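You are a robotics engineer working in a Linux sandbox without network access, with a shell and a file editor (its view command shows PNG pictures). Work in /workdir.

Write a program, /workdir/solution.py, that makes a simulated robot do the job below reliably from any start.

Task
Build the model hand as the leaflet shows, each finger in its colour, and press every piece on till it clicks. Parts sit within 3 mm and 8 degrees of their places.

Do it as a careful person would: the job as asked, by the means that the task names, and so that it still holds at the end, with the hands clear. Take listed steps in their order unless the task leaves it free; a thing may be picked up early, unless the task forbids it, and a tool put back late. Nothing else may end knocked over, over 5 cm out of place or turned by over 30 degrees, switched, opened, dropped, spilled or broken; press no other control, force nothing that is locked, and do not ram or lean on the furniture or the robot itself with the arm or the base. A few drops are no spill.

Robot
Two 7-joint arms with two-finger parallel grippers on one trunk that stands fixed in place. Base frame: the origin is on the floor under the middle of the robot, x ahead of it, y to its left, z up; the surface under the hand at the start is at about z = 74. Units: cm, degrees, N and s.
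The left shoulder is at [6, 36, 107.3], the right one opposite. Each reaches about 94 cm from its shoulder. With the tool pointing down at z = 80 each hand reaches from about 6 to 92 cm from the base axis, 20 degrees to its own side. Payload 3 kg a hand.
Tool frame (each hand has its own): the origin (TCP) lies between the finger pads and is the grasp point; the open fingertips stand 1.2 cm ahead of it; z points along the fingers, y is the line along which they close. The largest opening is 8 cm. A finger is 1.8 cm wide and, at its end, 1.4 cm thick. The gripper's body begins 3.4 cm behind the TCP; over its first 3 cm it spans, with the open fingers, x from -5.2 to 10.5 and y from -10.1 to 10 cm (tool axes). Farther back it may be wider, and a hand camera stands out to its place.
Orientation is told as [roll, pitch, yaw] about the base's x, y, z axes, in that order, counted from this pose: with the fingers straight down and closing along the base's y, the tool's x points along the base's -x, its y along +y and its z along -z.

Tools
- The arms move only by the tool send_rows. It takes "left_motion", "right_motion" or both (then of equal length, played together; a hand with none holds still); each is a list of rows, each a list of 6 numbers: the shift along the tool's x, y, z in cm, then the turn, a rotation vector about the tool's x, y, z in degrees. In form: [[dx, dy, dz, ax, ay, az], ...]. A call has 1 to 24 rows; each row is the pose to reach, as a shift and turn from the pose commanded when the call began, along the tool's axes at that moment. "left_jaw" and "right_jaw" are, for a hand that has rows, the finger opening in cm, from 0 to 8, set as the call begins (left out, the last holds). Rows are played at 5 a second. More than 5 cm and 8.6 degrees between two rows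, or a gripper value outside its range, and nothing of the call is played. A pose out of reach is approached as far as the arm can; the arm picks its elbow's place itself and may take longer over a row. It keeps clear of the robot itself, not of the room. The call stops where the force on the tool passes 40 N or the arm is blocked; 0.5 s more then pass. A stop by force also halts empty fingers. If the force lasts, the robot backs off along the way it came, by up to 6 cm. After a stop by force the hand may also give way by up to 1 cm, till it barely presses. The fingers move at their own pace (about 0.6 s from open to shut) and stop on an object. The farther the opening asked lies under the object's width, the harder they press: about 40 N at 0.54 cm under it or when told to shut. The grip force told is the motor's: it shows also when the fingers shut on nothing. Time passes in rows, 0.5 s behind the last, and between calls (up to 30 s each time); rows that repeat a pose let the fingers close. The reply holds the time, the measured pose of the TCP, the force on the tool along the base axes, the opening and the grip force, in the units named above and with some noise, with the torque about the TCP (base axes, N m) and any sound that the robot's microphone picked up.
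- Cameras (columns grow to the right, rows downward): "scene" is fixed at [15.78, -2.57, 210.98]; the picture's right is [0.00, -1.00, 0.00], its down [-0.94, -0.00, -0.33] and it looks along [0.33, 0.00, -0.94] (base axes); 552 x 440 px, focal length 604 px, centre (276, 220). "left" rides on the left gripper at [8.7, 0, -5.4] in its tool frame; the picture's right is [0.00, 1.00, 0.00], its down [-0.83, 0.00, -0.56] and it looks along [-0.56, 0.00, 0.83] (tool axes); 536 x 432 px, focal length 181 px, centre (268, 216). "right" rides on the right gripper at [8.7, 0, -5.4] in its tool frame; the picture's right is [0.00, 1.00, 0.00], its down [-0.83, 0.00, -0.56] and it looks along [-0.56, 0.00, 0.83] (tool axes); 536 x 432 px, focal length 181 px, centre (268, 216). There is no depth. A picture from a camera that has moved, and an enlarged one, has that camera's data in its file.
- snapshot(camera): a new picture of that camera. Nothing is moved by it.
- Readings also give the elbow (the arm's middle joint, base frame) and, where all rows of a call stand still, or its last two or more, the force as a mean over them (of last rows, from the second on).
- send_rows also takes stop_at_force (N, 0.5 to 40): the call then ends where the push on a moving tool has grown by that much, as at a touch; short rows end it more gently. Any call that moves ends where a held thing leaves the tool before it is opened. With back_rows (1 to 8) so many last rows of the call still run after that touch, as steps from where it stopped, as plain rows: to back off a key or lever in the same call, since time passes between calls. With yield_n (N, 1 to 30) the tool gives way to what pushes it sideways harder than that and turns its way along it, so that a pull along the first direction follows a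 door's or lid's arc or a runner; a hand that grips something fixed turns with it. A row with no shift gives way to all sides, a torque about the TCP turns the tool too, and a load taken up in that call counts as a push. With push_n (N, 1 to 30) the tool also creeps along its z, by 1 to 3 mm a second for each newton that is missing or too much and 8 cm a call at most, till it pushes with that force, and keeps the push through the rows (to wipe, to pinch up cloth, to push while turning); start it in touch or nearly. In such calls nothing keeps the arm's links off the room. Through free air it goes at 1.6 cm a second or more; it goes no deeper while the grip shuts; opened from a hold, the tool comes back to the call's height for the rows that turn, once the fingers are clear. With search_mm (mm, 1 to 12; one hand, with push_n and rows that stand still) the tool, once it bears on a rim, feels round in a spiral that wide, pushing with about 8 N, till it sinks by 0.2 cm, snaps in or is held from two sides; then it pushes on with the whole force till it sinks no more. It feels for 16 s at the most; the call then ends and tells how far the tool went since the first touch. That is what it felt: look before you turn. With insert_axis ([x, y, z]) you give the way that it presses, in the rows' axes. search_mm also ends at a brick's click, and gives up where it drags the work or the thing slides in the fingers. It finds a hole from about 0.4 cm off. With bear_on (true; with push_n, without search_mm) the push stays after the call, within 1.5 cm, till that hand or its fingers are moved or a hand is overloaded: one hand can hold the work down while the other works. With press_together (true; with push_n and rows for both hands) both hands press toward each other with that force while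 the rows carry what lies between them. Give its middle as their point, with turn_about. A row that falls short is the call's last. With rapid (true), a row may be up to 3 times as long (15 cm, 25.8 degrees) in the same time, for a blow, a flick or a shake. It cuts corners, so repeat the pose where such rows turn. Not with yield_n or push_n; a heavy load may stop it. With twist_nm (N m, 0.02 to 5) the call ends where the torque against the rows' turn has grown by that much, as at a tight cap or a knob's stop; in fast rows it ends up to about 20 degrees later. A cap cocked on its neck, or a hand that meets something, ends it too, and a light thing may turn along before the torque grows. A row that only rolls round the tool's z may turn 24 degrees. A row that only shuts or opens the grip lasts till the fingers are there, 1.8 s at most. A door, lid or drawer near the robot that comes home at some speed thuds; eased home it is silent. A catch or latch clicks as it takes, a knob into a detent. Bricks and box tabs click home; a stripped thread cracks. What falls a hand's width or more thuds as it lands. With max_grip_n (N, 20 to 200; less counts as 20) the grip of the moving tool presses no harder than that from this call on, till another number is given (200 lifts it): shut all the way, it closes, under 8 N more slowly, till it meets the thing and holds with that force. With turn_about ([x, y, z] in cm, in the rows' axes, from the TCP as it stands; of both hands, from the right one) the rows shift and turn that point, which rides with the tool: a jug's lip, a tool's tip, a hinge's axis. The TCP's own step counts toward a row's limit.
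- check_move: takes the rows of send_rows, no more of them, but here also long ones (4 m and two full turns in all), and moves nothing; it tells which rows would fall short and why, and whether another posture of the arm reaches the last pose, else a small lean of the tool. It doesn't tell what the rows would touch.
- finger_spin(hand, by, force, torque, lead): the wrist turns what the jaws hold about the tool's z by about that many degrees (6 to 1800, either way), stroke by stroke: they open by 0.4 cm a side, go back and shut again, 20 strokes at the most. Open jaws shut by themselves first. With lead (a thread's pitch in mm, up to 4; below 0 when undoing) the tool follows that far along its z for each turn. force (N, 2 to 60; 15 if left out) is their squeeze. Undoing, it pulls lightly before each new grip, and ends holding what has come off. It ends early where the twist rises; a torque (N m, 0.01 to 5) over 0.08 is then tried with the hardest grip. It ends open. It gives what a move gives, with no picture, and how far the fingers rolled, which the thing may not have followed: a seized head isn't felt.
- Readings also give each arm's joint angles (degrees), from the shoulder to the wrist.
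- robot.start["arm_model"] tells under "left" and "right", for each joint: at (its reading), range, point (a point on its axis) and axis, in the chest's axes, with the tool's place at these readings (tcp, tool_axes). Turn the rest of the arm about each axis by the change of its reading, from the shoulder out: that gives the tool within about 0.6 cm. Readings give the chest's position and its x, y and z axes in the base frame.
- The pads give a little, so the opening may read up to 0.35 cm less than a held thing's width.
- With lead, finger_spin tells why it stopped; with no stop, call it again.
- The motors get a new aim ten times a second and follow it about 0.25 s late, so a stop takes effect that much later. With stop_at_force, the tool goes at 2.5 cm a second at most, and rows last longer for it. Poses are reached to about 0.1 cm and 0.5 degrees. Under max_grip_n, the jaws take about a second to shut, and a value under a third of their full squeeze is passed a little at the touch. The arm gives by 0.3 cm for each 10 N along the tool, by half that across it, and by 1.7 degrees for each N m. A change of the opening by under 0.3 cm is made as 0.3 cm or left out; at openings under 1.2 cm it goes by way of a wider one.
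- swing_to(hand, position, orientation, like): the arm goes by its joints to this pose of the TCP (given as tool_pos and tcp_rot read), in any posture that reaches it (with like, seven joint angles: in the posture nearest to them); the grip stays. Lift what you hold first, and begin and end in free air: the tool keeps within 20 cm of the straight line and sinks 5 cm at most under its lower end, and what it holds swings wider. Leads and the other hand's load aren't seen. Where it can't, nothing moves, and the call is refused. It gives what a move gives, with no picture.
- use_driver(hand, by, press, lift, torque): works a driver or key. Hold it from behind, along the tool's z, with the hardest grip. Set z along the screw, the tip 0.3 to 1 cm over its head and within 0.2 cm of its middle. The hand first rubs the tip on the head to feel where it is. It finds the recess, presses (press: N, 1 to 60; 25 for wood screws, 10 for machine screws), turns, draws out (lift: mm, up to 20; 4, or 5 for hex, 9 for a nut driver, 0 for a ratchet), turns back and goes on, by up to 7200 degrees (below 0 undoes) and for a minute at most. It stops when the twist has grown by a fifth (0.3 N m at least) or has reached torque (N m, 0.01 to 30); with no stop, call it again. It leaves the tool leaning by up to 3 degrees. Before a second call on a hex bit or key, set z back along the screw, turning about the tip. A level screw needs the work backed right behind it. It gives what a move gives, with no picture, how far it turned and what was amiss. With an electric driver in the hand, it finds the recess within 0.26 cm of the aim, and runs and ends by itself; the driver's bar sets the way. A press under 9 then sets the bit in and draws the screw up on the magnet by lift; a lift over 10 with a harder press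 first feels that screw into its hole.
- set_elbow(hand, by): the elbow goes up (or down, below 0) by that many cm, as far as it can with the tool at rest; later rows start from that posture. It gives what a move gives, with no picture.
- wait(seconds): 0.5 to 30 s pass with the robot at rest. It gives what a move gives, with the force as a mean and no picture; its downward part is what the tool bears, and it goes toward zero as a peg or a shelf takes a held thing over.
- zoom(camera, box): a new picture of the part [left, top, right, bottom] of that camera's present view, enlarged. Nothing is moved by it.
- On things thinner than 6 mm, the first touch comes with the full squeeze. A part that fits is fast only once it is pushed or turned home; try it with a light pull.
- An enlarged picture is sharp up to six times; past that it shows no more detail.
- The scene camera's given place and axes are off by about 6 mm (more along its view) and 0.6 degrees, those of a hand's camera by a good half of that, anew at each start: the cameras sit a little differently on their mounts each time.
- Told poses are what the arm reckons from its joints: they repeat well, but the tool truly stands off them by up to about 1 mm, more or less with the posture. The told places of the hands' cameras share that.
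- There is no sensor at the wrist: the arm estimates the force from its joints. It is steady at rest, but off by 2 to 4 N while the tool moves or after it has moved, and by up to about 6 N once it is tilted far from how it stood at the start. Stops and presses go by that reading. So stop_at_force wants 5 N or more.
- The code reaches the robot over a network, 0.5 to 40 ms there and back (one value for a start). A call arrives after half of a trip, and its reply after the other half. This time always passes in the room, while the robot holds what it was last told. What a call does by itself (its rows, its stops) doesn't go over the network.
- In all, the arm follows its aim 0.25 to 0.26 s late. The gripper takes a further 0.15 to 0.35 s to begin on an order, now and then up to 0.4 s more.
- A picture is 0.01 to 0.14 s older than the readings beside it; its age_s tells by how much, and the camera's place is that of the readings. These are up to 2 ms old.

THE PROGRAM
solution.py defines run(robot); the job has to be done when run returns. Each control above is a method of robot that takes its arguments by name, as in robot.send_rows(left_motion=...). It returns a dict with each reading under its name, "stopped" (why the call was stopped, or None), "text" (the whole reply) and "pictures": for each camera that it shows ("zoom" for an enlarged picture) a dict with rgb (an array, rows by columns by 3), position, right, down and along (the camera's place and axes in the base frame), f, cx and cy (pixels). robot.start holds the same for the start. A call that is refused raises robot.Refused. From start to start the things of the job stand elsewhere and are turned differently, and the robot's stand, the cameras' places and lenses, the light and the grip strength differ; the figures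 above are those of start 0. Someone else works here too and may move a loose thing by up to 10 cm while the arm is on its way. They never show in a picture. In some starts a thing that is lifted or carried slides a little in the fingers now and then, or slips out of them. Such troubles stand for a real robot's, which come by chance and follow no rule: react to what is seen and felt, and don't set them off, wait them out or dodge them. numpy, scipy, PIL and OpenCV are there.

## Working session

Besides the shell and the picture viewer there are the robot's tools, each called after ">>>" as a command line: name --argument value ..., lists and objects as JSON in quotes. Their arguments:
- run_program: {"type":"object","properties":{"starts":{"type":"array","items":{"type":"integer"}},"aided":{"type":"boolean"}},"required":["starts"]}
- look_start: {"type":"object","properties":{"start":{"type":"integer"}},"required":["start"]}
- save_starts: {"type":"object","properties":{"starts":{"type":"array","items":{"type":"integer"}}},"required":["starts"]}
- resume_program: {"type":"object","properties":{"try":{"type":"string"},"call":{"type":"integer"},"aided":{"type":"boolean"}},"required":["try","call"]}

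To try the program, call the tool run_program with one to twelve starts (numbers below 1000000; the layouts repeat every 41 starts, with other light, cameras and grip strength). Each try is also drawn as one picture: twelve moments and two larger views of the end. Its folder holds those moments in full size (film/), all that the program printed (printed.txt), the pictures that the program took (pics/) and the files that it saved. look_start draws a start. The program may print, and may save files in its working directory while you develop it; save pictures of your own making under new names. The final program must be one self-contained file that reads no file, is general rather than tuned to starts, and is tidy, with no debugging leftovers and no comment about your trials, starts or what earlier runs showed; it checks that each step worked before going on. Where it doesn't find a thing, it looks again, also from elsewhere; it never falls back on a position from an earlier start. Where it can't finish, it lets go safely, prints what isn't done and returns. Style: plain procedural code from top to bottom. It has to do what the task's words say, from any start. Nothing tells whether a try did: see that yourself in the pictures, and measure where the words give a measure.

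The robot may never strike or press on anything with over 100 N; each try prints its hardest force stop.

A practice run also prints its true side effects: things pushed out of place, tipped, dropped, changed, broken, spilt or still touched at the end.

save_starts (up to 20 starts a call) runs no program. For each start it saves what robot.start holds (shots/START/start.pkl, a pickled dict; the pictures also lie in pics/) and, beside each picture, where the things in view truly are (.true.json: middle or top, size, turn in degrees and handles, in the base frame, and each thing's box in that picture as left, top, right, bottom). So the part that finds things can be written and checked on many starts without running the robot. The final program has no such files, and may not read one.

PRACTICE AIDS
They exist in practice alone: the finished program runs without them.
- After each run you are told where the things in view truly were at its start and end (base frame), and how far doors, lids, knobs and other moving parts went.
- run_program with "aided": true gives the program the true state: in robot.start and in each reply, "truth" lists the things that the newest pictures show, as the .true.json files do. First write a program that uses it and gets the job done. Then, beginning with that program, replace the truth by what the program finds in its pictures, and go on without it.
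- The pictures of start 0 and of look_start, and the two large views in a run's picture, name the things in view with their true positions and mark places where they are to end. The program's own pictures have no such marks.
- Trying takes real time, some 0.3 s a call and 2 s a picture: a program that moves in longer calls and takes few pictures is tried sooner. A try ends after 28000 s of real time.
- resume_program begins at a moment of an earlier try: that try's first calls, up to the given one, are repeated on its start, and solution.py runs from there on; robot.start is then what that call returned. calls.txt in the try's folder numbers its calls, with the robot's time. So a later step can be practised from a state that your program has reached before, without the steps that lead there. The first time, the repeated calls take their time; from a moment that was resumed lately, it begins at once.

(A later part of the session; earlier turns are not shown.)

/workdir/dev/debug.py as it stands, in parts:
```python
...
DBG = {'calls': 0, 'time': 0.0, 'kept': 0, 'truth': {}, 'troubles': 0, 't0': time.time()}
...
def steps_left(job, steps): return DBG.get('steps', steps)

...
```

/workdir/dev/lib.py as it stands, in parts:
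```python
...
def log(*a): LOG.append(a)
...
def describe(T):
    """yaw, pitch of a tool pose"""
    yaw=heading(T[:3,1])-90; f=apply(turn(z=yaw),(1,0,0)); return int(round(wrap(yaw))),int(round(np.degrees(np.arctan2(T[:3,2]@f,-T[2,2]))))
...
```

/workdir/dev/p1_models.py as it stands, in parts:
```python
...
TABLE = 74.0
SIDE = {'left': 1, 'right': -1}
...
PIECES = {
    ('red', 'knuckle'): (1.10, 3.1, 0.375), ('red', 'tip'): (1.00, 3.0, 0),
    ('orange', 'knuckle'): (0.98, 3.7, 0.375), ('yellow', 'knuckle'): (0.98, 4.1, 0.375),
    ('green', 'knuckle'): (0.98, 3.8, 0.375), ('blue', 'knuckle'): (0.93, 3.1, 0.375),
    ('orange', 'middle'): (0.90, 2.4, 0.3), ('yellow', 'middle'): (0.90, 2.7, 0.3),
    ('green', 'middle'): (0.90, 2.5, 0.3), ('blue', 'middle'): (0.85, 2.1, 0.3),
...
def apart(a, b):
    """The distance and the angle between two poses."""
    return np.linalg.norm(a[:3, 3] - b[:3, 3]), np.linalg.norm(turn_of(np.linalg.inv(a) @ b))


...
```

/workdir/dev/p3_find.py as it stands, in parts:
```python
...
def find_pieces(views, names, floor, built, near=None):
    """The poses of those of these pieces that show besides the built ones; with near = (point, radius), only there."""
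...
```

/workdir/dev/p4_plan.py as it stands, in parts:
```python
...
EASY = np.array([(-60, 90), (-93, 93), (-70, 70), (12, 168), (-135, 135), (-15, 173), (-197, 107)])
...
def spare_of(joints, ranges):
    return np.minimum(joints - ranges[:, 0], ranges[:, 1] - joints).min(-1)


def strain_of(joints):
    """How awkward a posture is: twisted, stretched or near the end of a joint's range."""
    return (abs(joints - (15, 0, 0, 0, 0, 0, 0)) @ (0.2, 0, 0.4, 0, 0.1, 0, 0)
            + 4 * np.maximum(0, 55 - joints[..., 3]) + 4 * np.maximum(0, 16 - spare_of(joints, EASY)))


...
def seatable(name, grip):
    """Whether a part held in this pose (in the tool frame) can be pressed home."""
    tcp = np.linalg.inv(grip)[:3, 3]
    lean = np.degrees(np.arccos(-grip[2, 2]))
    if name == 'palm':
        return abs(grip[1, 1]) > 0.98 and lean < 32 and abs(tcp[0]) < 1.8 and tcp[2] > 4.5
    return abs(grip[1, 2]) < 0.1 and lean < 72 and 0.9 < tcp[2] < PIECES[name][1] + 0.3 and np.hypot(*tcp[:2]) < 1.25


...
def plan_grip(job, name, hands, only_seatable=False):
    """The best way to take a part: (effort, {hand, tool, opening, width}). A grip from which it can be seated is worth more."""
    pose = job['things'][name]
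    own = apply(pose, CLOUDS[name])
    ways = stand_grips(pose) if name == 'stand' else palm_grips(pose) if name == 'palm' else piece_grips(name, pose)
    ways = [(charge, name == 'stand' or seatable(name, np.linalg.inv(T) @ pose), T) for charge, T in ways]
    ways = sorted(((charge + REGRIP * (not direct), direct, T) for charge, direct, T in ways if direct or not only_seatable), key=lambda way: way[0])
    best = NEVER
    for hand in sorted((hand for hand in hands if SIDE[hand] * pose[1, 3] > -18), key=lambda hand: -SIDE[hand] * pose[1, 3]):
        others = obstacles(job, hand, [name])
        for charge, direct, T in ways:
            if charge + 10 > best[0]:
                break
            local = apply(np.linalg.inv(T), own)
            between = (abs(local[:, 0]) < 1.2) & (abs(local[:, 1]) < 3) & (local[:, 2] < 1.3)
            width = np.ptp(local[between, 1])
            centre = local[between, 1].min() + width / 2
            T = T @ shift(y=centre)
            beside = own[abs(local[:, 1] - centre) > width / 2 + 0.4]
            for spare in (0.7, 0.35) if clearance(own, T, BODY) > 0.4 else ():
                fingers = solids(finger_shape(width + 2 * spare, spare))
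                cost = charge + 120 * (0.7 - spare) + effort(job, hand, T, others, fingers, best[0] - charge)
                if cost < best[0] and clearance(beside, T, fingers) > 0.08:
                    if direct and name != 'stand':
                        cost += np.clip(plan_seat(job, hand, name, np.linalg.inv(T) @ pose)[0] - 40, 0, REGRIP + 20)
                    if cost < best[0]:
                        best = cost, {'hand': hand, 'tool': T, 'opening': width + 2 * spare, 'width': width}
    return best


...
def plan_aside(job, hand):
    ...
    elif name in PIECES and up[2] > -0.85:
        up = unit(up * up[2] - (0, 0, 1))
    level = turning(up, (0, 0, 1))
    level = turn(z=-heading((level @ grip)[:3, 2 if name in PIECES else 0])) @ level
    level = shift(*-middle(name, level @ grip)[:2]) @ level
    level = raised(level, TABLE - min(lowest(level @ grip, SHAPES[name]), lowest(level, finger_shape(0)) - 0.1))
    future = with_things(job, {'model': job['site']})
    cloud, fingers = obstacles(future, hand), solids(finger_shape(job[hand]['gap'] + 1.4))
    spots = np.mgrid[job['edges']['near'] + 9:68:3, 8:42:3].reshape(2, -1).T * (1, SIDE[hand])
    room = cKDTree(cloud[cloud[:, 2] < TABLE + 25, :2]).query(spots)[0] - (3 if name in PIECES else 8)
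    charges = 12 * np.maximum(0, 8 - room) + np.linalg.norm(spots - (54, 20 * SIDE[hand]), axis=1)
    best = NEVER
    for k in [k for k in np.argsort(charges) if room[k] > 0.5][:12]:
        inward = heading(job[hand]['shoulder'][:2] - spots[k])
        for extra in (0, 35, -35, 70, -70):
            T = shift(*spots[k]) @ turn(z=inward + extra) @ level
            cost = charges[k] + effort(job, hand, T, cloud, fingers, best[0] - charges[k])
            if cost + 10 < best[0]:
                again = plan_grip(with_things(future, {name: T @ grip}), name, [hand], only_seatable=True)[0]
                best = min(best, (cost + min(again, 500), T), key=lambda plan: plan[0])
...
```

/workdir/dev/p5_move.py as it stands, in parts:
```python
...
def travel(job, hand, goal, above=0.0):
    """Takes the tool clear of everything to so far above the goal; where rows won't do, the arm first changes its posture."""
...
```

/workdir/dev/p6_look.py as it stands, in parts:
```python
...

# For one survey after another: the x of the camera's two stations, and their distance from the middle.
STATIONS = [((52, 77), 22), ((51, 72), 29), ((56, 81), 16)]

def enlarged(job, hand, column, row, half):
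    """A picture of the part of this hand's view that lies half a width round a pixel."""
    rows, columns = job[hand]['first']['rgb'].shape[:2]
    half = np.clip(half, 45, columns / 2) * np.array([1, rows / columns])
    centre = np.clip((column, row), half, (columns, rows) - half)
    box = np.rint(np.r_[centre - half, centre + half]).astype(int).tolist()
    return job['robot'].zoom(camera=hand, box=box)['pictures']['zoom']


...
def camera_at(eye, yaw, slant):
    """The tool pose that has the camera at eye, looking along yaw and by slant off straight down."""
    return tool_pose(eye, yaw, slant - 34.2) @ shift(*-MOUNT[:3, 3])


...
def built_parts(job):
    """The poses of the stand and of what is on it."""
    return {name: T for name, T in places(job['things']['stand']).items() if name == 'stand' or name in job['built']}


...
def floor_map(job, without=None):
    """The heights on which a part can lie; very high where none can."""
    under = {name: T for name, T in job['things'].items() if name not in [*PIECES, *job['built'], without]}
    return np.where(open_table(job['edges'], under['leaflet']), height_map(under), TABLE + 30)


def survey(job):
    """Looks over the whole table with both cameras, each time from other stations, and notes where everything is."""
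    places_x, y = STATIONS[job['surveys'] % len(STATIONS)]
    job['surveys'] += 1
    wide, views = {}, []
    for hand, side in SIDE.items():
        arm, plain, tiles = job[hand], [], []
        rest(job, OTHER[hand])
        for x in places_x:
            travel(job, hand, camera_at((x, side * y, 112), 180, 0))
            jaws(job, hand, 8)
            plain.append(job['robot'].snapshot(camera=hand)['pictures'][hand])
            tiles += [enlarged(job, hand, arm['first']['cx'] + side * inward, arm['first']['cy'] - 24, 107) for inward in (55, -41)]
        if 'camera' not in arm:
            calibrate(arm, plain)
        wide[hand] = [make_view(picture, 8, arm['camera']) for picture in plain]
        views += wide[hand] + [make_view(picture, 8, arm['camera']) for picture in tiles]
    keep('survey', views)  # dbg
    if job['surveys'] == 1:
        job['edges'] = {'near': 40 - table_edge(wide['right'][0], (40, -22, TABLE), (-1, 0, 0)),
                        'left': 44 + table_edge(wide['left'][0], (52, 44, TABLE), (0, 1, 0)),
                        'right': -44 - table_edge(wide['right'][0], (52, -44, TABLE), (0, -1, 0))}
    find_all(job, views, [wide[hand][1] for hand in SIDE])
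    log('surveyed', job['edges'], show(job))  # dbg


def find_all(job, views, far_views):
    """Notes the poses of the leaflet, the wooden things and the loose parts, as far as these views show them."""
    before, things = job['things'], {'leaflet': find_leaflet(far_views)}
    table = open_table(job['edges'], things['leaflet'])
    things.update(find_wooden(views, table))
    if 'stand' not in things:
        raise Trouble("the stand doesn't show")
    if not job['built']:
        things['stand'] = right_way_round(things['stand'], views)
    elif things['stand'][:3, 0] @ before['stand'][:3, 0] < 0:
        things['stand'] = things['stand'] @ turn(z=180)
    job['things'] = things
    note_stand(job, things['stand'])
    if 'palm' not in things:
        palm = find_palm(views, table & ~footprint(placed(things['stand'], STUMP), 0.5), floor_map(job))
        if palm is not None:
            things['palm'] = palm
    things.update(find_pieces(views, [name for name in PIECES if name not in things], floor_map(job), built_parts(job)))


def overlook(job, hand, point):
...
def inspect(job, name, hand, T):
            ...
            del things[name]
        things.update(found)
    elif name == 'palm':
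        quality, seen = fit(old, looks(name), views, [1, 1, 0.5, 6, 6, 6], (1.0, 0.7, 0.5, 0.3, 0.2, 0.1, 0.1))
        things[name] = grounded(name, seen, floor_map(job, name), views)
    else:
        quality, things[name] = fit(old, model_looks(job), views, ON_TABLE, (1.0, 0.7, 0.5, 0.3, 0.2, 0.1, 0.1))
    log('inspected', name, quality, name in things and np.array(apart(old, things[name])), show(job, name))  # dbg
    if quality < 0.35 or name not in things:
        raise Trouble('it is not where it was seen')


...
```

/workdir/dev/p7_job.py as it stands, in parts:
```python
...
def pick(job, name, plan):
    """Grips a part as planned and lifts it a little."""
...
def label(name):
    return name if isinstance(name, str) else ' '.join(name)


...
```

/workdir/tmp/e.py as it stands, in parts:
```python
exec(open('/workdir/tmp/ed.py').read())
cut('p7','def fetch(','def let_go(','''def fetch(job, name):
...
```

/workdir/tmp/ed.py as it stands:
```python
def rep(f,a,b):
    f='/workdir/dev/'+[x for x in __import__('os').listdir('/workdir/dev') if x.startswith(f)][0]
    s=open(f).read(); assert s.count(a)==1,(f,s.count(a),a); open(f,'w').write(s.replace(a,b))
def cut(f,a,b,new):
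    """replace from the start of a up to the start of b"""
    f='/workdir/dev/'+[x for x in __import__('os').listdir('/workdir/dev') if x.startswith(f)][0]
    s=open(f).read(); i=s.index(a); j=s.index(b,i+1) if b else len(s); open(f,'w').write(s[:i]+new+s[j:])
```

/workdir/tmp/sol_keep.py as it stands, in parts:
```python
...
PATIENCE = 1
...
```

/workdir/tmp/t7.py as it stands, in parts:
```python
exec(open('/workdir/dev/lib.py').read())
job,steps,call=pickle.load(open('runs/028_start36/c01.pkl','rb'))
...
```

```bash
cd /workdir && cat dev/p7_job.py; cat dev/build.py dev/debug.py
```

```text
# ---------------------------------------------------------------- handling parts

def pick(job, name, plan):
    """Grips a part as planned and lifts it a little."""
    hand, T = plan['hand'], plan['tool']
    arm = job[hand]
    rest(job, OTHER[hand])
    jaws(job, hand, plan['opening'])
    above = 2.5 if name in PIECES else 4.5
    travel(job, hand, T, above)
    settle(job, hand, raised(T, above))
    short = feel(job, hand, T, 12)
    if short < 0.35:
        jaws(job, hand, 0)
    log('picked', name, short, arm['gap'], plan['width'])  # dbg
    if short >= 0.35 or not 0.55 * plan['width'] < arm['gap'] < plan['width'] + 0.4:
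        jaws(job, hand, plan['opening'])
        move(job, hand, raised(arm['tool'], 5))
        raise Trouble('the fingers met something on the way down' if short >= 0.35 else 'the fingers shut without it')
    grip = np.linalg.inv(T) @ job['things'].pop(name)
    if name in PIECES and abs(grip[1, 2]) < 0.7:
        centre = middle(name, grip)
        grip = shift(centre[0], 0, centre[2]) @ turning(grip[:3, 2], grip[:3, 2] * (1, 0, 1)) @ shift(*-centre) @ grip
    elif name == 'palm' and abs(grip[1, 1]) > 0.7:
        grip = turning(grip[:3, 1], (0, np.sign(grip[1, 1]), 0)) @ grip
        grip[1, 3] = 0
    miss = (np.linalg.inv(arm['tool']) @ T)[:3, 3]
    arm['load'], arm['grip'] = name, shift(miss[0], 0, miss[2]) @ grip
    move(job, hand, raised(arm['tool'], 3))


def drag_palm(job, hand):
    """Slides the lying palm to a better place, with the shut fingertips pressed on its face."""
    arm, path = job[hand], plan_drag(job, hand)
    log('drag', path and (path[0][:3, 3], path[-1][:3, 3], describe(path[0]), len(path)))  # dbg
    if path is None:
        raise Trouble('it is out of reach')
    jaws(job, hand, 0)
    travel(job, hand, path[0], 2)
    feel(job, hand, raised(path[0], -0.6), 7)
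    start = arm['tool']
    slide = [shift(*(T - path[0])[:3, 3]) @ start for T in path]
    send(job, hand, slide + slide[-1:], push_n=10, insert_axis=(-start[2, :3]).tolist())
    job['things']['palm'] = shift(*(arm['tool'] - start)[:2, 3]) @ job['things']['palm']
    move(job, hand, raised(arm['tool'], 4))


def fetch(job, name):
    """Looks at a part from close by and picks it up; gives the hand that holds it."""
    looked = None
    for _ in range(8):
        point = middle(name, job['things'][name])
        cost, plan = plan_grip(job, name, SIDE)
        log('plan', name, cost, plan and (plan['hand'], describe(plan['tool']), plan['opening']))  # dbg
        hand = plan['hand'] if plan else 'left' if point[1] > 0 else 'right'
        if not (looked and np.linalg.norm(looked[1] - point) < 3 and (looked[0] == hand or plan is None)):
            looked = hand, point
            inspect(job, name, hand, plan['tool'] if plan else overlook(job, hand, point))
        elif name == 'palm' and cost > 500 and job['things'][name][2, 2] < 0.7:
            drag_palm(job, hand)
            looked = None
        elif plan is None:
            raise Trouble('there is no way to grip it')
        else:
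            pick(job, name, plan)
            return hand
    raise Trouble('it is not where it was seen')


def let_go(job, hand, pose):
    """Opens the fingers, leaving the load at this pose, and lifts them clear."""
    arm = job[hand]
    job['things'][arm['load']], arm['load'] = pose, None
    jaws(job, hand, arm['gap'] + 1.3)
    move(job, hand, raised(arm['tool'], 5))


def put_down(job, hand, T):
    """Sets the load on the table with the tool at the pose T, or higher if the load has slid down."""
    arm = job[hand]
    travel(job, hand, T, 2.5)
    settle(job, hand, raised(T, 2.5))
    for force in (8, 14):
        feel(job, hand, raised(T, -0.05 if arm['load'] in PIECES else -0.5), force)
        short = arm['tool'][2, 3] - T[2, 3]
        if short < 0.4:
            break
    if short > 2:
        move(job, hand, raised(T, 5))
        raise Trouble('something is in the way where it should be put down')
    let_go(job, hand, raised(arm['tool'], -short) @ arm['grip'])


def set_aside(job, hand):
    """Lays what this hand holds on a free spot."""
    if job[hand]['load']:
        rest(job, OTHER[hand])
        cost, T = plan_aside(job, hand)
        log('aside', job[hand]['load'], cost, T is not None and (T[:3, 3], describe(T)))  # dbg
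        if T is None:
            raise Trouble('there is no free spot to lay it on')
        put_down(job, hand, T)


def hand_over(job, giver):
    """Passes the palm from the hand that holds its thumb to the other, which takes it by its faces; gives that hand."""
    taker, arm = OTHER[giver], job[giver]
    move(job, giver, raised(arm['tool'], 4))
    measure_grip(job, giver, look(job, giver, middle('palm', arm['tool'] @ arm['grip']), 12), [0.4, 0.3, 0.3, 4, 4, 6])
    plans = plan_handover(job, giver)
    log('handover', len(plans), plans and (plans[0][0][:3, 3], lean_and_yaw(plans[0][0]), lean_and_yaw(plans[0][1])))  # dbg
    if not plans:
        raise Trouble('there is no way to pass it to the other hand')
    give, take = plans[0]
    travel(job, giver, give)
    settle(job, giver, give)
    jaws(job, taker, 6)
    travel(job, taker, take @ shift(z=-7))
    settle(job, taker, take @ shift(z=-7))
    if feel(job, taker, take, 12) < 0.6:
        jaws(job, taker, 0)
    log('taken', job[taker]['gap'])  # dbg
    if not 2.0 < job[taker]['gap'] < 2.8:
        jaws(job, taker, 6)
        move(job, taker, take @ shift(z=-8))
        raise Trouble("the other hand didn't get hold of it")
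    job[taker].update(load='palm', grip=np.linalg.inv(take) @ give @ arm['grip'])
    arm['load'] = None
    jaws(job, giver, 3.6)
    move(job, giver, arm['tool'] @ shift(z=-8))
    rest(job, giver)
    return taker


def sight_peg(job, name, view, radius):
    """Corrects the stand's place across this view, by the model's outline round the place of a part.
    Gives the view set level with the model, or None if the model doesn't show there."""
    seat = places(np.eye(4))[name][:3, 3]
    parts = [(np.linalg.norm(part - seat, axis=1).min(), part) for parts in model_looks(job).values() for part in parts]
    across = unit(view['axes'][0] * (1, 1, 0))
    spread = np.r_[0.5 * abs(across[:2]) + 0.01, 0.3, 0.01, 0.01, 0.01]
    around, close = ({'any': [part for distance, part in parts if distance < limit]} for limit in (radius, 1.3))
    quality, rough = max((fit(shift(*(off * across)) @ job['site'], around, [view], spread) for off in (0, -0.6, 0.6)), key=lambda found: found[0])
    seen = fit(rough, close, [view], spread / 4, (0.15, 0.1, 0.1))[1]
    error = (seen - job['site'])[:3, 3]
    keep('stand', [view], job['site'], seen, around)  # dbg
    log('sight', quality, error, (seen - rough)[:3, 3], show(with_things(job, {'stand': seen}), 'stand'))  # dbg
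    if quality < 0.22 or np.linalg.norm(error) > 1.2:
        return None
    note_stand(job, shift(*(across * (across @ error))) @ job['site'])
    return dict(view, eye=view['eye'] + (job['site'] - seen)[:3, 3])


def line_up(job, hand, T):
    """Holds the part over its place and measures it against the model: across the fingers with
    this hand's camera, along them with the other's. Gives the tool pose that seats it, or None."""
    arm, other = job[hand], OTHER[hand]
    name = arm['load']
    height, half, rise = (2.2, 7, 4) if name in PIECES else (4.0, 13, 16)
    point = apply(places(job['site'])[name], (0, 0, 2.3))
    travel(job, hand, T, height + 3)
    sight_peg(job, name, look(job, hand, point - (0, 0, 3), half, placed(arm['tool'] @ arm['grip'], SHAPES[name])), half)
    eye = point + 27 * T[:3, 1] * np.sign(T[1, 1]) * SIDE[other] + 4 * T[:3, 2] * (1, 1, 0) + (0, 0, rise)
    jaws(job, other, 8)
    travel(job, other, camera_at(eye, heading(point - eye), 62))
    for _ in range(3):
        move(job, hand, raised(T, height))
        near_finger = min(placed(arm['tool'], finger_shape(arm['gap'] - 0.2, 0.1)), key=lambda part: np.linalg.norm(part.mean(0) - eye))
        view = sight_peg(job, name, look(job, other, point, half, [near_finger]), 0.75 * half)
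        if view is None:
            raise Trouble('the stand has moved')
        before = arm['grip']
        measure_grip(job, hand, view, [0.4, 0.02, 0.4, 0.3, 5, 0.3])
        T = plan_seat(job, hand, name, arm['grip'], T)[1]
        if T is None or (apart(before, arm['grip'])[0] < 0.6 and apart(before, arm['grip'])[1] < 6):
            break
        travel(job, hand, T, height + 3)
    return T


def push_home(job, hand, T):
    """Lowers the held part over its peg, a little to one side after another while it bears on the peg's top, and pushes. True if it clicks."""
    arm = job[hand]
    clear = 1.15 if arm['load'] in PIECES else 1.75
    for along, across in ((0, 0), (0, 1), (0, -1), (1, 0), (-1, 0), (0, 2), (0, -2), (1, 1.3), (-1, -1.3), (1, -1.3), (-1, 1.3)):
        seat = shift(*(0.17 * (along * np.cross(T[:3, 1], (0, 0, 1)) + across * T[:3, 1]))) @ T
        follow(job, hand, between(arm['tool'], raised(arm['tool'], max(0, T[2, 3] + clear - arm['tool'][2, 3]))) + [raised(seat, clear)] * 2)
        heard = send(job, hand, [raised(seat, height) for height in np.arange(clear - 0.2, -0.7, -0.2)], stop_at_force=12)['text']
        log('lowered', along, across, (arm['tool'] - T)[:3, 3])  # dbg
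        height = arm['tool'][2, 3] - T[2, 3]
        if 'snap' in heard or height < 0.58:
            break
    for force in (22, 30):
        if 'snap' not in heard and -0.35 < height < 0.58:
            heard = send(job, hand, [arm['tool']] * 8, push_n=force, insert_axis=(-T[2, :3]).tolist())['text']
    log('pressed', arm['load'], describe(T), (arm['tool'] - T)[:3, 3], 'snap' in heard)  # dbg
    return 'snap' in heard


def press_on(job, hand):
    """Presses the held part into its place till it clicks; False if it can't be done with this grip."""
    arm = job[hand]
    name, T = arm['load'], None
    for _ in range(2):
        T = plan_seat(job, hand, name, arm['grip'], T)[1]
        if T is not None:
            T = line_up(job, hand, T)
        if T is None:
            return False
        if push_home(job, hand, T):
            job['built'].append(name)
            let_go(job, hand, places(job['site'])[name])
            return True
        move(job, hand, raised(arm['tool'], 3))
    raise Trouble("it doesn't click home")


# ---------------------------------------------------------------- the job

def clear_site(job):
    """Lays aside the pieces that the finished model would cover or keep the hands from."""
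    for name in PIECES:
        if name in job['things']:
            future = with_things(job, {'model': job['site']})
            covered = clearance(apply(job['things'][name], CLOUDS[name]), job['site'], solids(STAND_BASE)) < 1
            if (covered or plan_grip(future, name, SIDE)[0] > 400) and plan_grip(job, name, SIDE)[0] < (np.inf if covered else 400):
                set_aside(job, fetch(job, name))


def place_stand(job):
    """Turns the stand's thick peg toward the robot, on a site that both hands reach from all sides."""
    plan = plan_grip(job, 'stand', SIDE)[1]
    if plan is None:
        raise Trouble('there is no way to grip it')
    cost, site = plan_site(job, plan['hand'], np.linalg.inv(plan['tool']) @ job['things']['stand'])
    log('site', cost, site is not None and site[:2, 3])  # dbg
    if site is None:
        raise Trouble('there is no free site for it')
    job['site'] = site
    clear_site(job)
    hand = fetch(job, 'stand')
    put_down(job, hand, site @ np.linalg.inv(job[hand]['grip']))
    note_stand(job, job['things']['stand'])
    clear_site(job)


def add_part(job, name):
    """Fetches a part and presses it on; if the first grip won't do for that, it is laid down and taken anew."""
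    for _ in range(4):
        hand = fetch(job, name)
        if name == 'palm' and abs(job[hand]['grip'][1, 1]) < 0.7:
            hand = hand_over(job, hand)
        if press_on(job, hand):
            return
        set_aside(job, hand)
    raise Trouble("no grip on it will do")


def label(name):
    return name if isinstance(name, str) else ' '.join(name)


def do_step(job, name):
    """One step of the leaflet. After any trouble the hands are emptied and the table is looked over again."""
    for attempt in range(7):
        try:
            if attempt or name not in job['things']:
                for hand in SIDE:
                    set_aside(job, hand)
                survey(job)
            if name not in job['things']:
                raise Trouble("it doesn't show on the table")
            if name == 'stand':
                place_stand(job)
            elif name not in job['built']:
                add_part(job, name)
            return True
        except (Trouble, job['robot'].Refused) as trouble:
            print(f'{label(name)}: {trouble}')
            log('TROUBLE', name, trouble)  # dbg
            stop_here(job)  # dbg
    return False


def run(robot):
    robot = recorder(robot)  # dbg
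    job = {'robot': robot, 'things': {}, 'built': [], 'surveys': 0, 'edges': {'left': 52}}
    for hand, side in SIDE.items():
        first = robot.start['pictures'][hand]
        job[hand] = {'side': side, 'shoulder': np.add(robot.start['chest position'], (6, 36 * side, 0)), 'first': first,
                     'bias': tool_of(first)[:3, 3] - robot.start[hand + '_tool_pos'], 'load': None, 'grip': None}
    note(job, robot.start)
    job = resumed(job)  # dbg
    steps = ['stand', 'palm', *PIECES]
    steps = steps_left(job, steps)  # dbg
    while steps and do_step(job, steps[0]):
        steps.pop(0)
        checkpoint(job, steps)  # dbg
    for action, hand in itertools.product((set_aside, rest), SIDE):
        try:
            action(job, hand)
        except (Trouble, robot.Refused) as trouble:
            print(f'{hand} hand: {trouble}')
    print('Not done: ' + ', '.join(map(label, steps)) if steps else 'The model hand is built.')
"""build.py final | build.py [LAST=n] [PATIENCE=n] [resume=path/to/cNN.pkl]"""
import glob,sys,re,pickle,zlib,base64
src=''.join(open(f).read() for f in sorted(glob.glob('/workdir/dev/p[0-9]_*.py')))
if sys.argv[1:]==['final']:
    src=''.join(l for l in src.splitlines(True) if not l.rstrip().endswith('# dbg'))
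else:
    opt={'LAST':'16','PATIENCE':'99','RESUME':'None'}
    for a in sys.argv[1:]:
        k,v=a.split('=')
        if k=='resume':
            c=pickle.load(open(v,'rb'))
            for h in ('left','right'): c[0][h]['first']['rgb']=c[0][h]['first']['rgb']*0
            opt['RESUME']=repr(base64.b64encode(zlib.compress(pickle.dumps(c))).decode()); print('resume at call',c[2])
        else: opt[k]=v
    dbg=open('/workdir/dev/debug.py').read().replace('exec(OPTIONS)','\n'.join(f'{k} = {v}' for k,v in opt.items()))
    src=src+'\n\n'+dbg
open('/workdir/solution.py','w').write(src); compile(src,'s','exec'); print(len(src.splitlines()),'lines')
import os, pickle, time, traceback
np.set_printoptions(precision=2, suppress=True, linewidth=250)
DBG = {'calls': 0, 'time': 0.0, 'kept': 0, 'truth': {}, 'troubles': 0, 't0': time.time()}
exec(OPTIONS)

def fmt(a):
    if isinstance(a, (float, np.floating)): return '%.2f' % a
    if isinstance(a, (list, tuple)): return '(' + ' '.join(map(fmt, a)) + ')'
    if isinstance(a, dict): return '{' + ' '.join(f'{k}:{fmt(v)}' for k, v in a.items()) + '}'
    return str(a).replace('\n', ' ')

def log(*a):
    with open('log.txt', 'a') as f: f.write('%d t%.0f r%.0f ' % (DBG['calls'], DBG['time'], time.time() - DBG['t0']) + ' '.join(map(fmt, a)) + '\n')

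def extra(r): return [l for l in r['text'].split('\n') if not l.startswith(('left', 'right', 'time', 'chest'))]

def describe(T):
    yaw = heading(T[:3, 1]) - 90; f = apply(turn(z=yaw), (1, 0, 0))
    return int(round(wrap(yaw))), int(round(np.degrees(np.arctan2(T[:3, 2] @ f, -T[2, 2]))))

def tname(n):
    w = n.split(); return {'wrist': 'stand', 'printed': 'palm'}.get(w[0]) or (w[0], 'knuckle' if w[1] == 'knuckle' else 'tip' if w[2] == 'tip' else 'middle')

def show(job, only=None):
    out = []
    for n, T in job['things'].items():
        if only and n != only: continue
        c = apply(T, (0, 0, (PIECES[n][1] + (PEG if PIECES[n][2] else 0)) / 2) if n in PIECES else (-1.7, 0, 4.75) if n == 'palm' else (0, 0, 3.8))
        t = DBG['truth'].get(n)
        out.append((n if isinstance(n, str) else n[0][0] + n[1][0], c, round(heading(T[:3, 2]) + 90 if n in PIECES else heading(T[:3, 0])), round(np.degrees(np.arccos(min(1, T[2, 2]))))) + (('err', c - t['centre'], t['yaw'], t['tilt']) if t else ()))
    return out

def keep(kind, views, *rest):
    DBG['kept'] += 1
    small = [{k: v[k] for k in ('tool', 'eye', 'axes', 'f', 'centre')} | {'rgb': cv2.imencode('.png', v['rgb'])[1], 'open': cv2.imencode('.png', v['open'].astype(np.uint8))[1],
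             'table': (np.log(cv2.GaussianBlur(v['rgb'].astype(np.float32), (0, 0), 0.8)[9, 9] + 6) @ np.array([[1, 0], [-1, -1], [0, 1]]) - v['chroma'][9, 9]).astype(np.float32)} for v in views]
    pickle.dump((small, rest, dict(DBG['truth'])), open('k%03d_%s.pkl' % (DBG['calls'], kind), 'wb'))

class recorder:
    def __init__(self, robot):
        self.robot, self.start, self.Refused = robot, robot.start, robot.Refused
        if RESUME:
            import base64, zlib
            old = pickle.loads(zlib.decompress(base64.b64decode(RESUME)))[0]
            self.start = dict(robot.start, pictures={h: old[h]['first'] for h in SIDE})
    def __getattr__(self, name):
        def go(**kw):
            try: r = getattr(self.robot, name)(**kw)
            except self.Refused as e: DBG['calls'] += 1; log('REFUSED', name, e); raise
            DBG['calls'] += 1; DBG['time'] = r.get('time', DBG['time'])
            for t in r.get('truth', []):
                try: DBG['truth'][tname(t['name'])] = t
                except Exception: pass
            return r
        return go

def checkpoint(job, steps):
    log('STEP', len(steps))
    pickle.dump(({k: v for k, v in job.items() if k != 'robot'}, list(steps), DBG['calls']), open('c%02d.pkl' % (16 - len(steps)), 'wb'))
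    if 16 - len(steps) >= LAST: steps.clear()

def resumed(job):
    if not RESUME: return job
    import base64, zlib
    old, DBG['steps'], DBG['calls'] = pickle.loads(zlib.decompress(base64.b64decode(RESUME)))
    old['robot'] = job['robot']; note(old, job['robot'].start); return old

def steps_left(job, steps): return DBG.get('steps', steps)

def stop_here(job):
    DBG['troubles'] += 1; log(' < '.join(f'{f.name}:{f.lineno}' for f in traceback.extract_tb(__import__('sys').exc_info()[2])[::-1]))
    if DBG['troubles'] >= PATIENCE: raise SystemExit('stopped at trouble')
```

```bash
cd /workdir && cat tmp/ed.py tmp/lg.sh && cat dev/lib.py && ls runs | tail -5
```

```text
def rep(f,a,b):
    f='/workdir/dev/'+[x for x in __import__('os').listdir('/workdir/dev') if x.startswith(f)][0]
    s=open(f).read(); assert s.count(a)==1,(f,s.count(a),a); open(f,'w').write(s.replace(a,b))
def cut(f,a,b,new):
    """replace from the start of a up to the start of b"""
    f='/workdir/dev/'+[x for x in __import__('os').listdir('/workdir/dev') if x.startswith(f)][0]
    s=open(f).read(); i=s.index(a); j=s.index(b,i+1) if b else len(s); open(f,'w').write(s[:i]+new+s[j:])
#!/bin/bash
# lg.sh run [from call] [to call] [width] : the log without plain sends and good routes
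awk -v a=${2:-0} -v b=${3:-99999} '$1>=a && $1<=b' /workdir/runs/$1/log.txt | grep -v -E ' send [a-z]+ [0-9]+ \{[^p]*\} .*\(\)$' | grep -v 'room 2 z [0-9]* [0-9]* ok' | grep -v -E ' share |stop_at_force.* \(\)$' | sed -E 's/ +/ /g; s/\[ /[/g; s/ ?stopped in row ([0-9]+) \([a-z]+ hand\): the force on the tool changed.*/ touch\1/; s/; the commanded pose.*//' | cut -c1-${4:-250}
import glob,pickle,sys,time,json,os
def log(*a): LOG.append(a)
LOG=[]
src=''.join(open(f).read() for f in sorted(glob.glob('/workdir/dev/p[0-9]_*.py')))
exec(compile(src,'sol','exec'),globals())
np.set_printoptions(precision=2,suppress=True,linewidth=170)
def rd_pose(S_,h):
    T=np.eye(4); T[:3,:3]=Rotation.from_euler('xyz',S_[h+'_tcp_rot'],degrees=True).as_matrix(); T=T@DOWN; T[:3,3]=S_[h+'_tool_pos']; return T
def tname(n):
    w=n.split(); return {'wrist':'stand','printed':'palm'}.get(w[0]) or (w[0],'knuckle' if w[1]=='knuckle' else 'tip' if w[2]=='tip' else 'middle')
def true_piece(t):
    n=tname(t['name']); L=PIECES[n][1]+(PEG if PIECES[n][2] else 0)
    return shift(*t['centre'])@turn(z=t['yaw']-90)@turn(y=t['tilt'])@shift(z=-L/2)
def draw(view,rgb,items,col=(255,0,255)):
    im=np.ascontiguousarray(rgb[:,:,::-1]).copy()
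    for parts in items:
        P,_=outline(view,parts,600)
        if len(P):
            for u in project(view,P)[0]:
                if abs(u).max()<2000: cv2.circle(im,(int(round(u[0])),int(round(u[1]))),0,col,-1)
    return im
def mont(ims,cols,out='tmp/a.png',sc=1):
    ims=[cv2.resize(i,None,fx=sc,fy=sc,interpolation=cv2.INTER_AREA) if sc!=1 else i for i in ims]
    while len(ims)%cols: ims.append(ims[0]*0)
    cv2.imwrite('/workdir/'+out,np.vstack([np.hstack(ims[i:i+cols]) for i in range(0,len(ims),cols)]))
def survey_views(s):
    D=pickle.load(open(f'/workdir/runs/014_start{s}/survey.pkl','rb')); cams={}; views=[]
    for h,S_,ps in D['views']:
        if h not in cams:
            v=make_view(ps[0],8,{'mount':MOUNT,'table':np.zeros(2,np.float32)})
            cams[h]={'mount':true_mount(v),'table':np.median(v['chroma'][140:250,130:400].reshape(-1,2),0)}
        for p in ps:
            v=make_view(p,8,cams[h]); v['rgb']=p['rgb']; views.append(v)
    return D,cams,views
def rectify(v,T,xr,yr,s):
    X,Y=np.meshgrid(np.arange(xr[0]*s,xr[1]*s)/s,np.arange(yr[1]*s,yr[0]*s,-1)/s)
    im=sample(np.ascontiguousarray(v['rgb'][:,:,::-1]),project(v,apply(T,np.dstack([X,Y,0*X])))[0])
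    for x in range(int(np.ceil(xr[0])),int(xr[1])+1):
        for y in range(int(np.ceil(yr[0])),int(yr[1])+1):
            cv2.circle(im,(int((x-xr[0])*s),int((yr[1]-y)*s)),1 if x%5==0 and y%5==0 else 0,(255,255,0),-1)
    return im
def report(things,truth):
    """errors against the truth list"""
    out=[];worst=0
    for n,t in truth.items():
        k=tname(n)
        if k not in things: out.append(f'MISSING {k}'); continue
        T=things[k]
        if k=='stand': e=T[:2,3]-t['centre'][:2]; out.append('stand %s %.1f'%(e,wrap(heading(T[:,0])-t['yaw'])))
        elif k=='palm': e=apply(T,(-1.7,0,4.75))-t['centre']; out.append('palm %s yaw %.1f tilt %.1f/%d'%(e,wrap(heading(T[:,0])-t['yaw']),np.degrees(np.arccos(T[2,2])),t['tilt']))
        else:
            L=PIECES[k][1]+(PEG if PIECES[k][2] else 0); e=apply(T,(0,0,L/2))-t['centre']; a=np.degrees(np.arccos(np.clip(T[:3,2]@true_piece(t)[:3,2],-1,1)))
            if np.linalg.norm(e)>0.55 or a>10: out.append('%s %s %s a%.0f t%d/%d'%(*k,e,a,np.degrees(np.arccos(T[2,2])),t['tilt']))
    return ' | '.join(out)

def offline_job(s):
    th,edges=pickle.load(open(f'/workdir/tmp/things{s}.pkl','rb')); S_=pickle.load(open(f'/workdir/shots/{s}/start.pkl','rb'))

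    job={'things':th,'edges':edges,'built':[]}
    for h in SIDE: job[h]={'side':SIDE[h],'shoulder':np.array(S_['chest position'])+(6,36*SIDE[h],0),'tool':tool_pose((42,34*SIDE[h],115),0),'load':None,'grip':None,'gap':1.7}
    return job
def short(n): return n if isinstance(n,str) else n[0][0]+n[1][0]
def describe(T):
    """yaw, pitch of a tool pose"""
    yaw=heading(T[:3,1])-90; f=apply(turn(z=yaw),(1,0,0)); return int(round(wrap(yaw))),int(round(np.degrees(np.arctan2(T[:3,2]@f,-T[2,2]))))
def kept(path):
    small,rest_,truth=pickle.load(open(path if path.startswith('/') else '/workdir/runs/'+path,'rb')); views=[]
    for v in small:
        rgb=cv2.imdecode(v['rgb'],1); colour=np.log(cv2.GaussianBlur(rgb.astype(np.float32),(0,0),0.8)+6)
        views.append(dict(v,rgb=rgb,open=cv2.imdecode(v['open'],0).astype(np.float32),light=colour.mean(2),chroma=colour[...,[0,2]]-colour[...,[1]]-v['table'],scores={}))
    return views,rest_,truth
def over(v,*items):
    """items: (parts, bgr)"""
    im=v['rgb']
    for parts,col in items: im=draw(v,im,[parts],col)[:,:,::-1]
    return np.ascontiguousarray(im[:,:,::-1])
027_start2
027_start4
028_start0
028_start12
028_start36
```

```bash
cd /workdir && cat > tmp/e1.py <<'EOF'
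exec(open('/workdir/tmp/ed.py').read())
rep('p4',"""    \"\"\"How awkward a posture is: twisted, stretched or near the end of a joint's range.\"\"\"
    return (abs(joints - (15, 0, 0, 0, 0, 0, 0)) @ (0.2, 0, 0.4, 0, 0.1, 0, 0)
            + 4 * np.maximum(0, 55 - joints[..., 3]) + 4 * np.maximum(0, 16 - spare_of(joints, EASY)))""",
"""    \"\"\"How awkward a posture is: twisted, stretched, folded or near the end of a joint's range.\"\"\"
    return (abs(joints - (15, 0, 0, 0, 0, 0, 0)) @ (0.2, 0, 0.4, 0, 0.1, 0, 0)
            + 4 * np.maximum(0, abs(joints[..., 3] - 102) - 47) + 4 * np.maximum(0, 16 - spare_of(joints, EASY)))""")
rep('p4',"np.degrees(np.arccos(-grip[2, 2]))","np.degrees(np.arccos(np.clip(-grip[2, 2], -1, 1)))")
rep('p4',"""    spots = np.mgrid[job['edges']['near'] + 9:68:3, 8:42:3].reshape(2, -1).T * (1, SIDE[hand])
    room = cKDTree(cloud[cloud[:, 2] < TABLE + 25, :2]).query(spots)[0] - (3 if name in PIECES else 8)
    charges = 12 * np.maximum(0, 8 - room) + np.linalg.norm(spots - (54, 20 * SIDE[hand]), axis=1)
""","""    spots = np.mgrid[job['edges']['near'] + 9:72:3, 2:42:3].reshape(2, -1).T * (1, SIDE[hand])
    room = cKDTree(cloud[cloud[:, 2] < TABLE + 25, :2]).query(spots)[0] - (3 if name in PIECES else 7)
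    cramped = np.maximum(0, 45 - np.linalg.norm(spots - job[hand]['shoulder'][:2], axis=1))
    charges = 10 * np.maximum(0, 6 - room) + 4 * cramped + np.linalg.norm(spots - (56, 20 * SIDE[hand]), axis=1)
""")
rep('p4',"""            if charge + 10 > best[0]:
                break
            local""","""            if charge + 10 > best[0]:
                break
            charge += 150 * sum(hand == tried['hand'] and np.all(np.less(apart(T, tried['tool']), (1.2, 20))) for tried in job['failed'])
            local""")
cut('p6',"# For one survey after another","def enlarged","""# For one survey after another, the camera's stations: x, distance from the middle, and slant toward the robot.
STATIONS = [((52, 22, 0), (77, 22, 0)), ((51, 29, 14), (72, 29, 0)), ((55, 15, 12), (80, 16, 0))]


""")
rep('p6',"""    places_x, y = STATIONS[job['surveys'] % len(STATIONS)]
""","""    stations = STATIONS[job['surveys'] % len(STATIONS)]
""")
rep('p6',"""        for x in places_x:
            travel(job, hand, camera_at((x, side * y, 112), 180, 0))""","""        for x, y, slant in stations:
            travel(job, hand, camera_at((x, side * y, 112), 180, slant))""")
rep('p6',"""    things.update(find_pieces(views, [name for name in PIECES if name not in things], floor_map(job), built_parts(job)))
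""","""    things.update(find_pieces(views, [name for name in PIECES if name not in things], floor_map(job), built_parts(job)))
    job['things'] = {**before, **things}
""")
rep('p6',"""    if quality < 0.35 or name not in things:
        raise""","""    if quality < 0.35 and name == 'palm':
        del things[name]
    if quality < 0.35 or name not in things:
        raise""")
rep('p7',"""        log('plan', name, cost, plan and (plan['hand'], describe(plan['tool']), plan['opening']))  # dbg
""","""        log('plan', name, cost, plan and (plan['hand'], describe(plan['tool']), plan['opening']))  # dbg
        job['trying'] = [plan] if plan else []
""")
rep('p7',"""            pick(job, name, plan)
            return hand""","""            pick(job, name, plan)
            job['trying'] = []
            return hand""")
rep('p7',"""            print(f'{label(name)}: {trouble}')
""","""            print(f'{label(name)}: {trouble}')
            job['failed'] += job.pop('trying', [])
""")
rep('p7',"'built': [], 'surveys': 0,","'built': [], 'failed': [], 'surveys': 0,")
EOF
python tmp/e1.py && python - <<'EOF'
s=open('/workdir/dev/debug.py').read()
s=s.replace("""    if DBG['troubles'] >= PATIENCE""","""    pickle.dump(({k: v for k, v in job.items() if k != 'robot'}, list(DBG.get('left', ['stand', 'palm', *PIECES])), DBG['calls']), open('t%03d.pkl' % DBG['calls'], 'wb'))
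    if DBG['troubles'] >= PATIENCE""")
s=s.replace("    log('STEP', len(steps))\n","    log('STEP', len(steps)); DBG['left'] = list(steps)\n")
s=s.replace("def steps_left(job, steps): return DBG.get('steps', steps)","def steps_left(job, steps):\n    DBG['left'] = list(DBG.get('steps', steps)); return DBG.get('steps', steps)")
open('/workdir/dev/debug.py','w').write(s)
s=open('/workdir/dev/lib.py').read()
s=s.replace("'edges':edges,'built':[]}","'edges':edges,'built':[],'failed':[]}")
open('/workdir/dev/lib.py','w').write(s)
EOF
python dev/build.py PATIENCE=8
```

```text
1746 lines
```

>>> run_program --starts '[42]' --aided true

```text
start 42: the program crashed; ended at 730 s after 608 calls; force stops 0; side effects: none; picture: runs/029_start42/film.png
truly, at the start (base frame, cm): wrist stand middle [54.0, 3.4, 77.8], turned -95.0 degrees; printed palm middle [81.5, -32.0, 75.2], turned 133.0 degrees; red knuckle joint middle [76.1, 32.2, 75.1], turned -170.0 degrees; red finger tip middle [70.1, -10.8, 74.9], turned 146.0 degrees; orange knuckle joint middle [70.1, 13.5, 75.8], turned 88.0 degrees; orange finger joint middle [62.6, -36.5, 74.9], turned 115.0 degrees; orange finger tip middle [55.9, 36.2, 74.8], turned 157.0 degrees; yellow knuckle joint middle [83.2, 2.4, 74.9], turned -126.0 degrees; yellow finger joint middle [64.9, 20.0, 75.8], turned -87.0 degrees; yellow finger tip middle [62.8, -8.5, 74.8], turned -113.0 degrees; green knuckle joint middle [72.5, -4.0, 74.9], turned 81.0 degrees; green finger joint middle [76.2, 10.7, 74.9], turned 159.0 degrees; green finger tip middle [79.5, 25.0, 74.8], turned 114.0 degrees; blue knuckle joint middle [89.3, -15.5, 74.9], turned -150.0 degrees; blue finger joint middle [64.9, -16.4, 74.8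], turned 97.0 degrees; blue finger tip middle [50.5, 20.3, 74.7], turned -5.0 degrees
truly, at the end (base frame, cm): wrist stand middle [48.2, -0.2, 77.8], turned -1.0 degrees; printed palm middle [46.5, -0.1, 85.0], turned -1.0 degrees; red knuckle joint middle [41.4, 0.0, 85.8], turned -23.0 degrees; red finger tip middle [41.5, 0.0, 88.3], turned 51.0 degrees; orange knuckle joint middle [44.8, -0.1, 90.8], turned -54.0 degrees; orange finger joint middle [62.6, -36.5, 74.9], turned 115.0 degrees; orange finger tip middle [55.9, 36.2, 74.8], turned 157.0 degrees; yellow knuckle joint middle [47.1, -0.1, 91.3], turned -83.0 degrees; yellow finger joint middle [64.9, 20.0, 75.8], turned -87.0 degrees; yellow finger tip middle [62.8, -8.5, 74.8], turned -113.0 degrees; green knuckle joint middle [49.4, -0.2, 91.0], turned -92.0 degrees; green finger joint middle [76.2, 10.7, 74.9], turned 159.0 degrees; green finger tip middle [79.5, 25.0, 74.8], turned 114.0 degrees; blue knuckle joint middle [93.1, -11.2, 75.0], turned -173.0 degrees; blue finger joint middle [64.9, -16.4, 74.8], turned 97.0 degrees; blue finger tip middle [50.5, 20.3, 74.7], turned -5.0 degrees
palm: it doesn't show in the fingers as it should
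red knuckle: it slipped out of the fingers
orange knuckle: out of reach for the right hand
blue knuckle: it slipped out of the fingers
blue knuckle: it doesn't show on the table
blue knuckle: it doesn't show on the table
blue knuckle: it doesn't show on the table
blue knuckle: it doesn't show on the table
stopped at trouble
```

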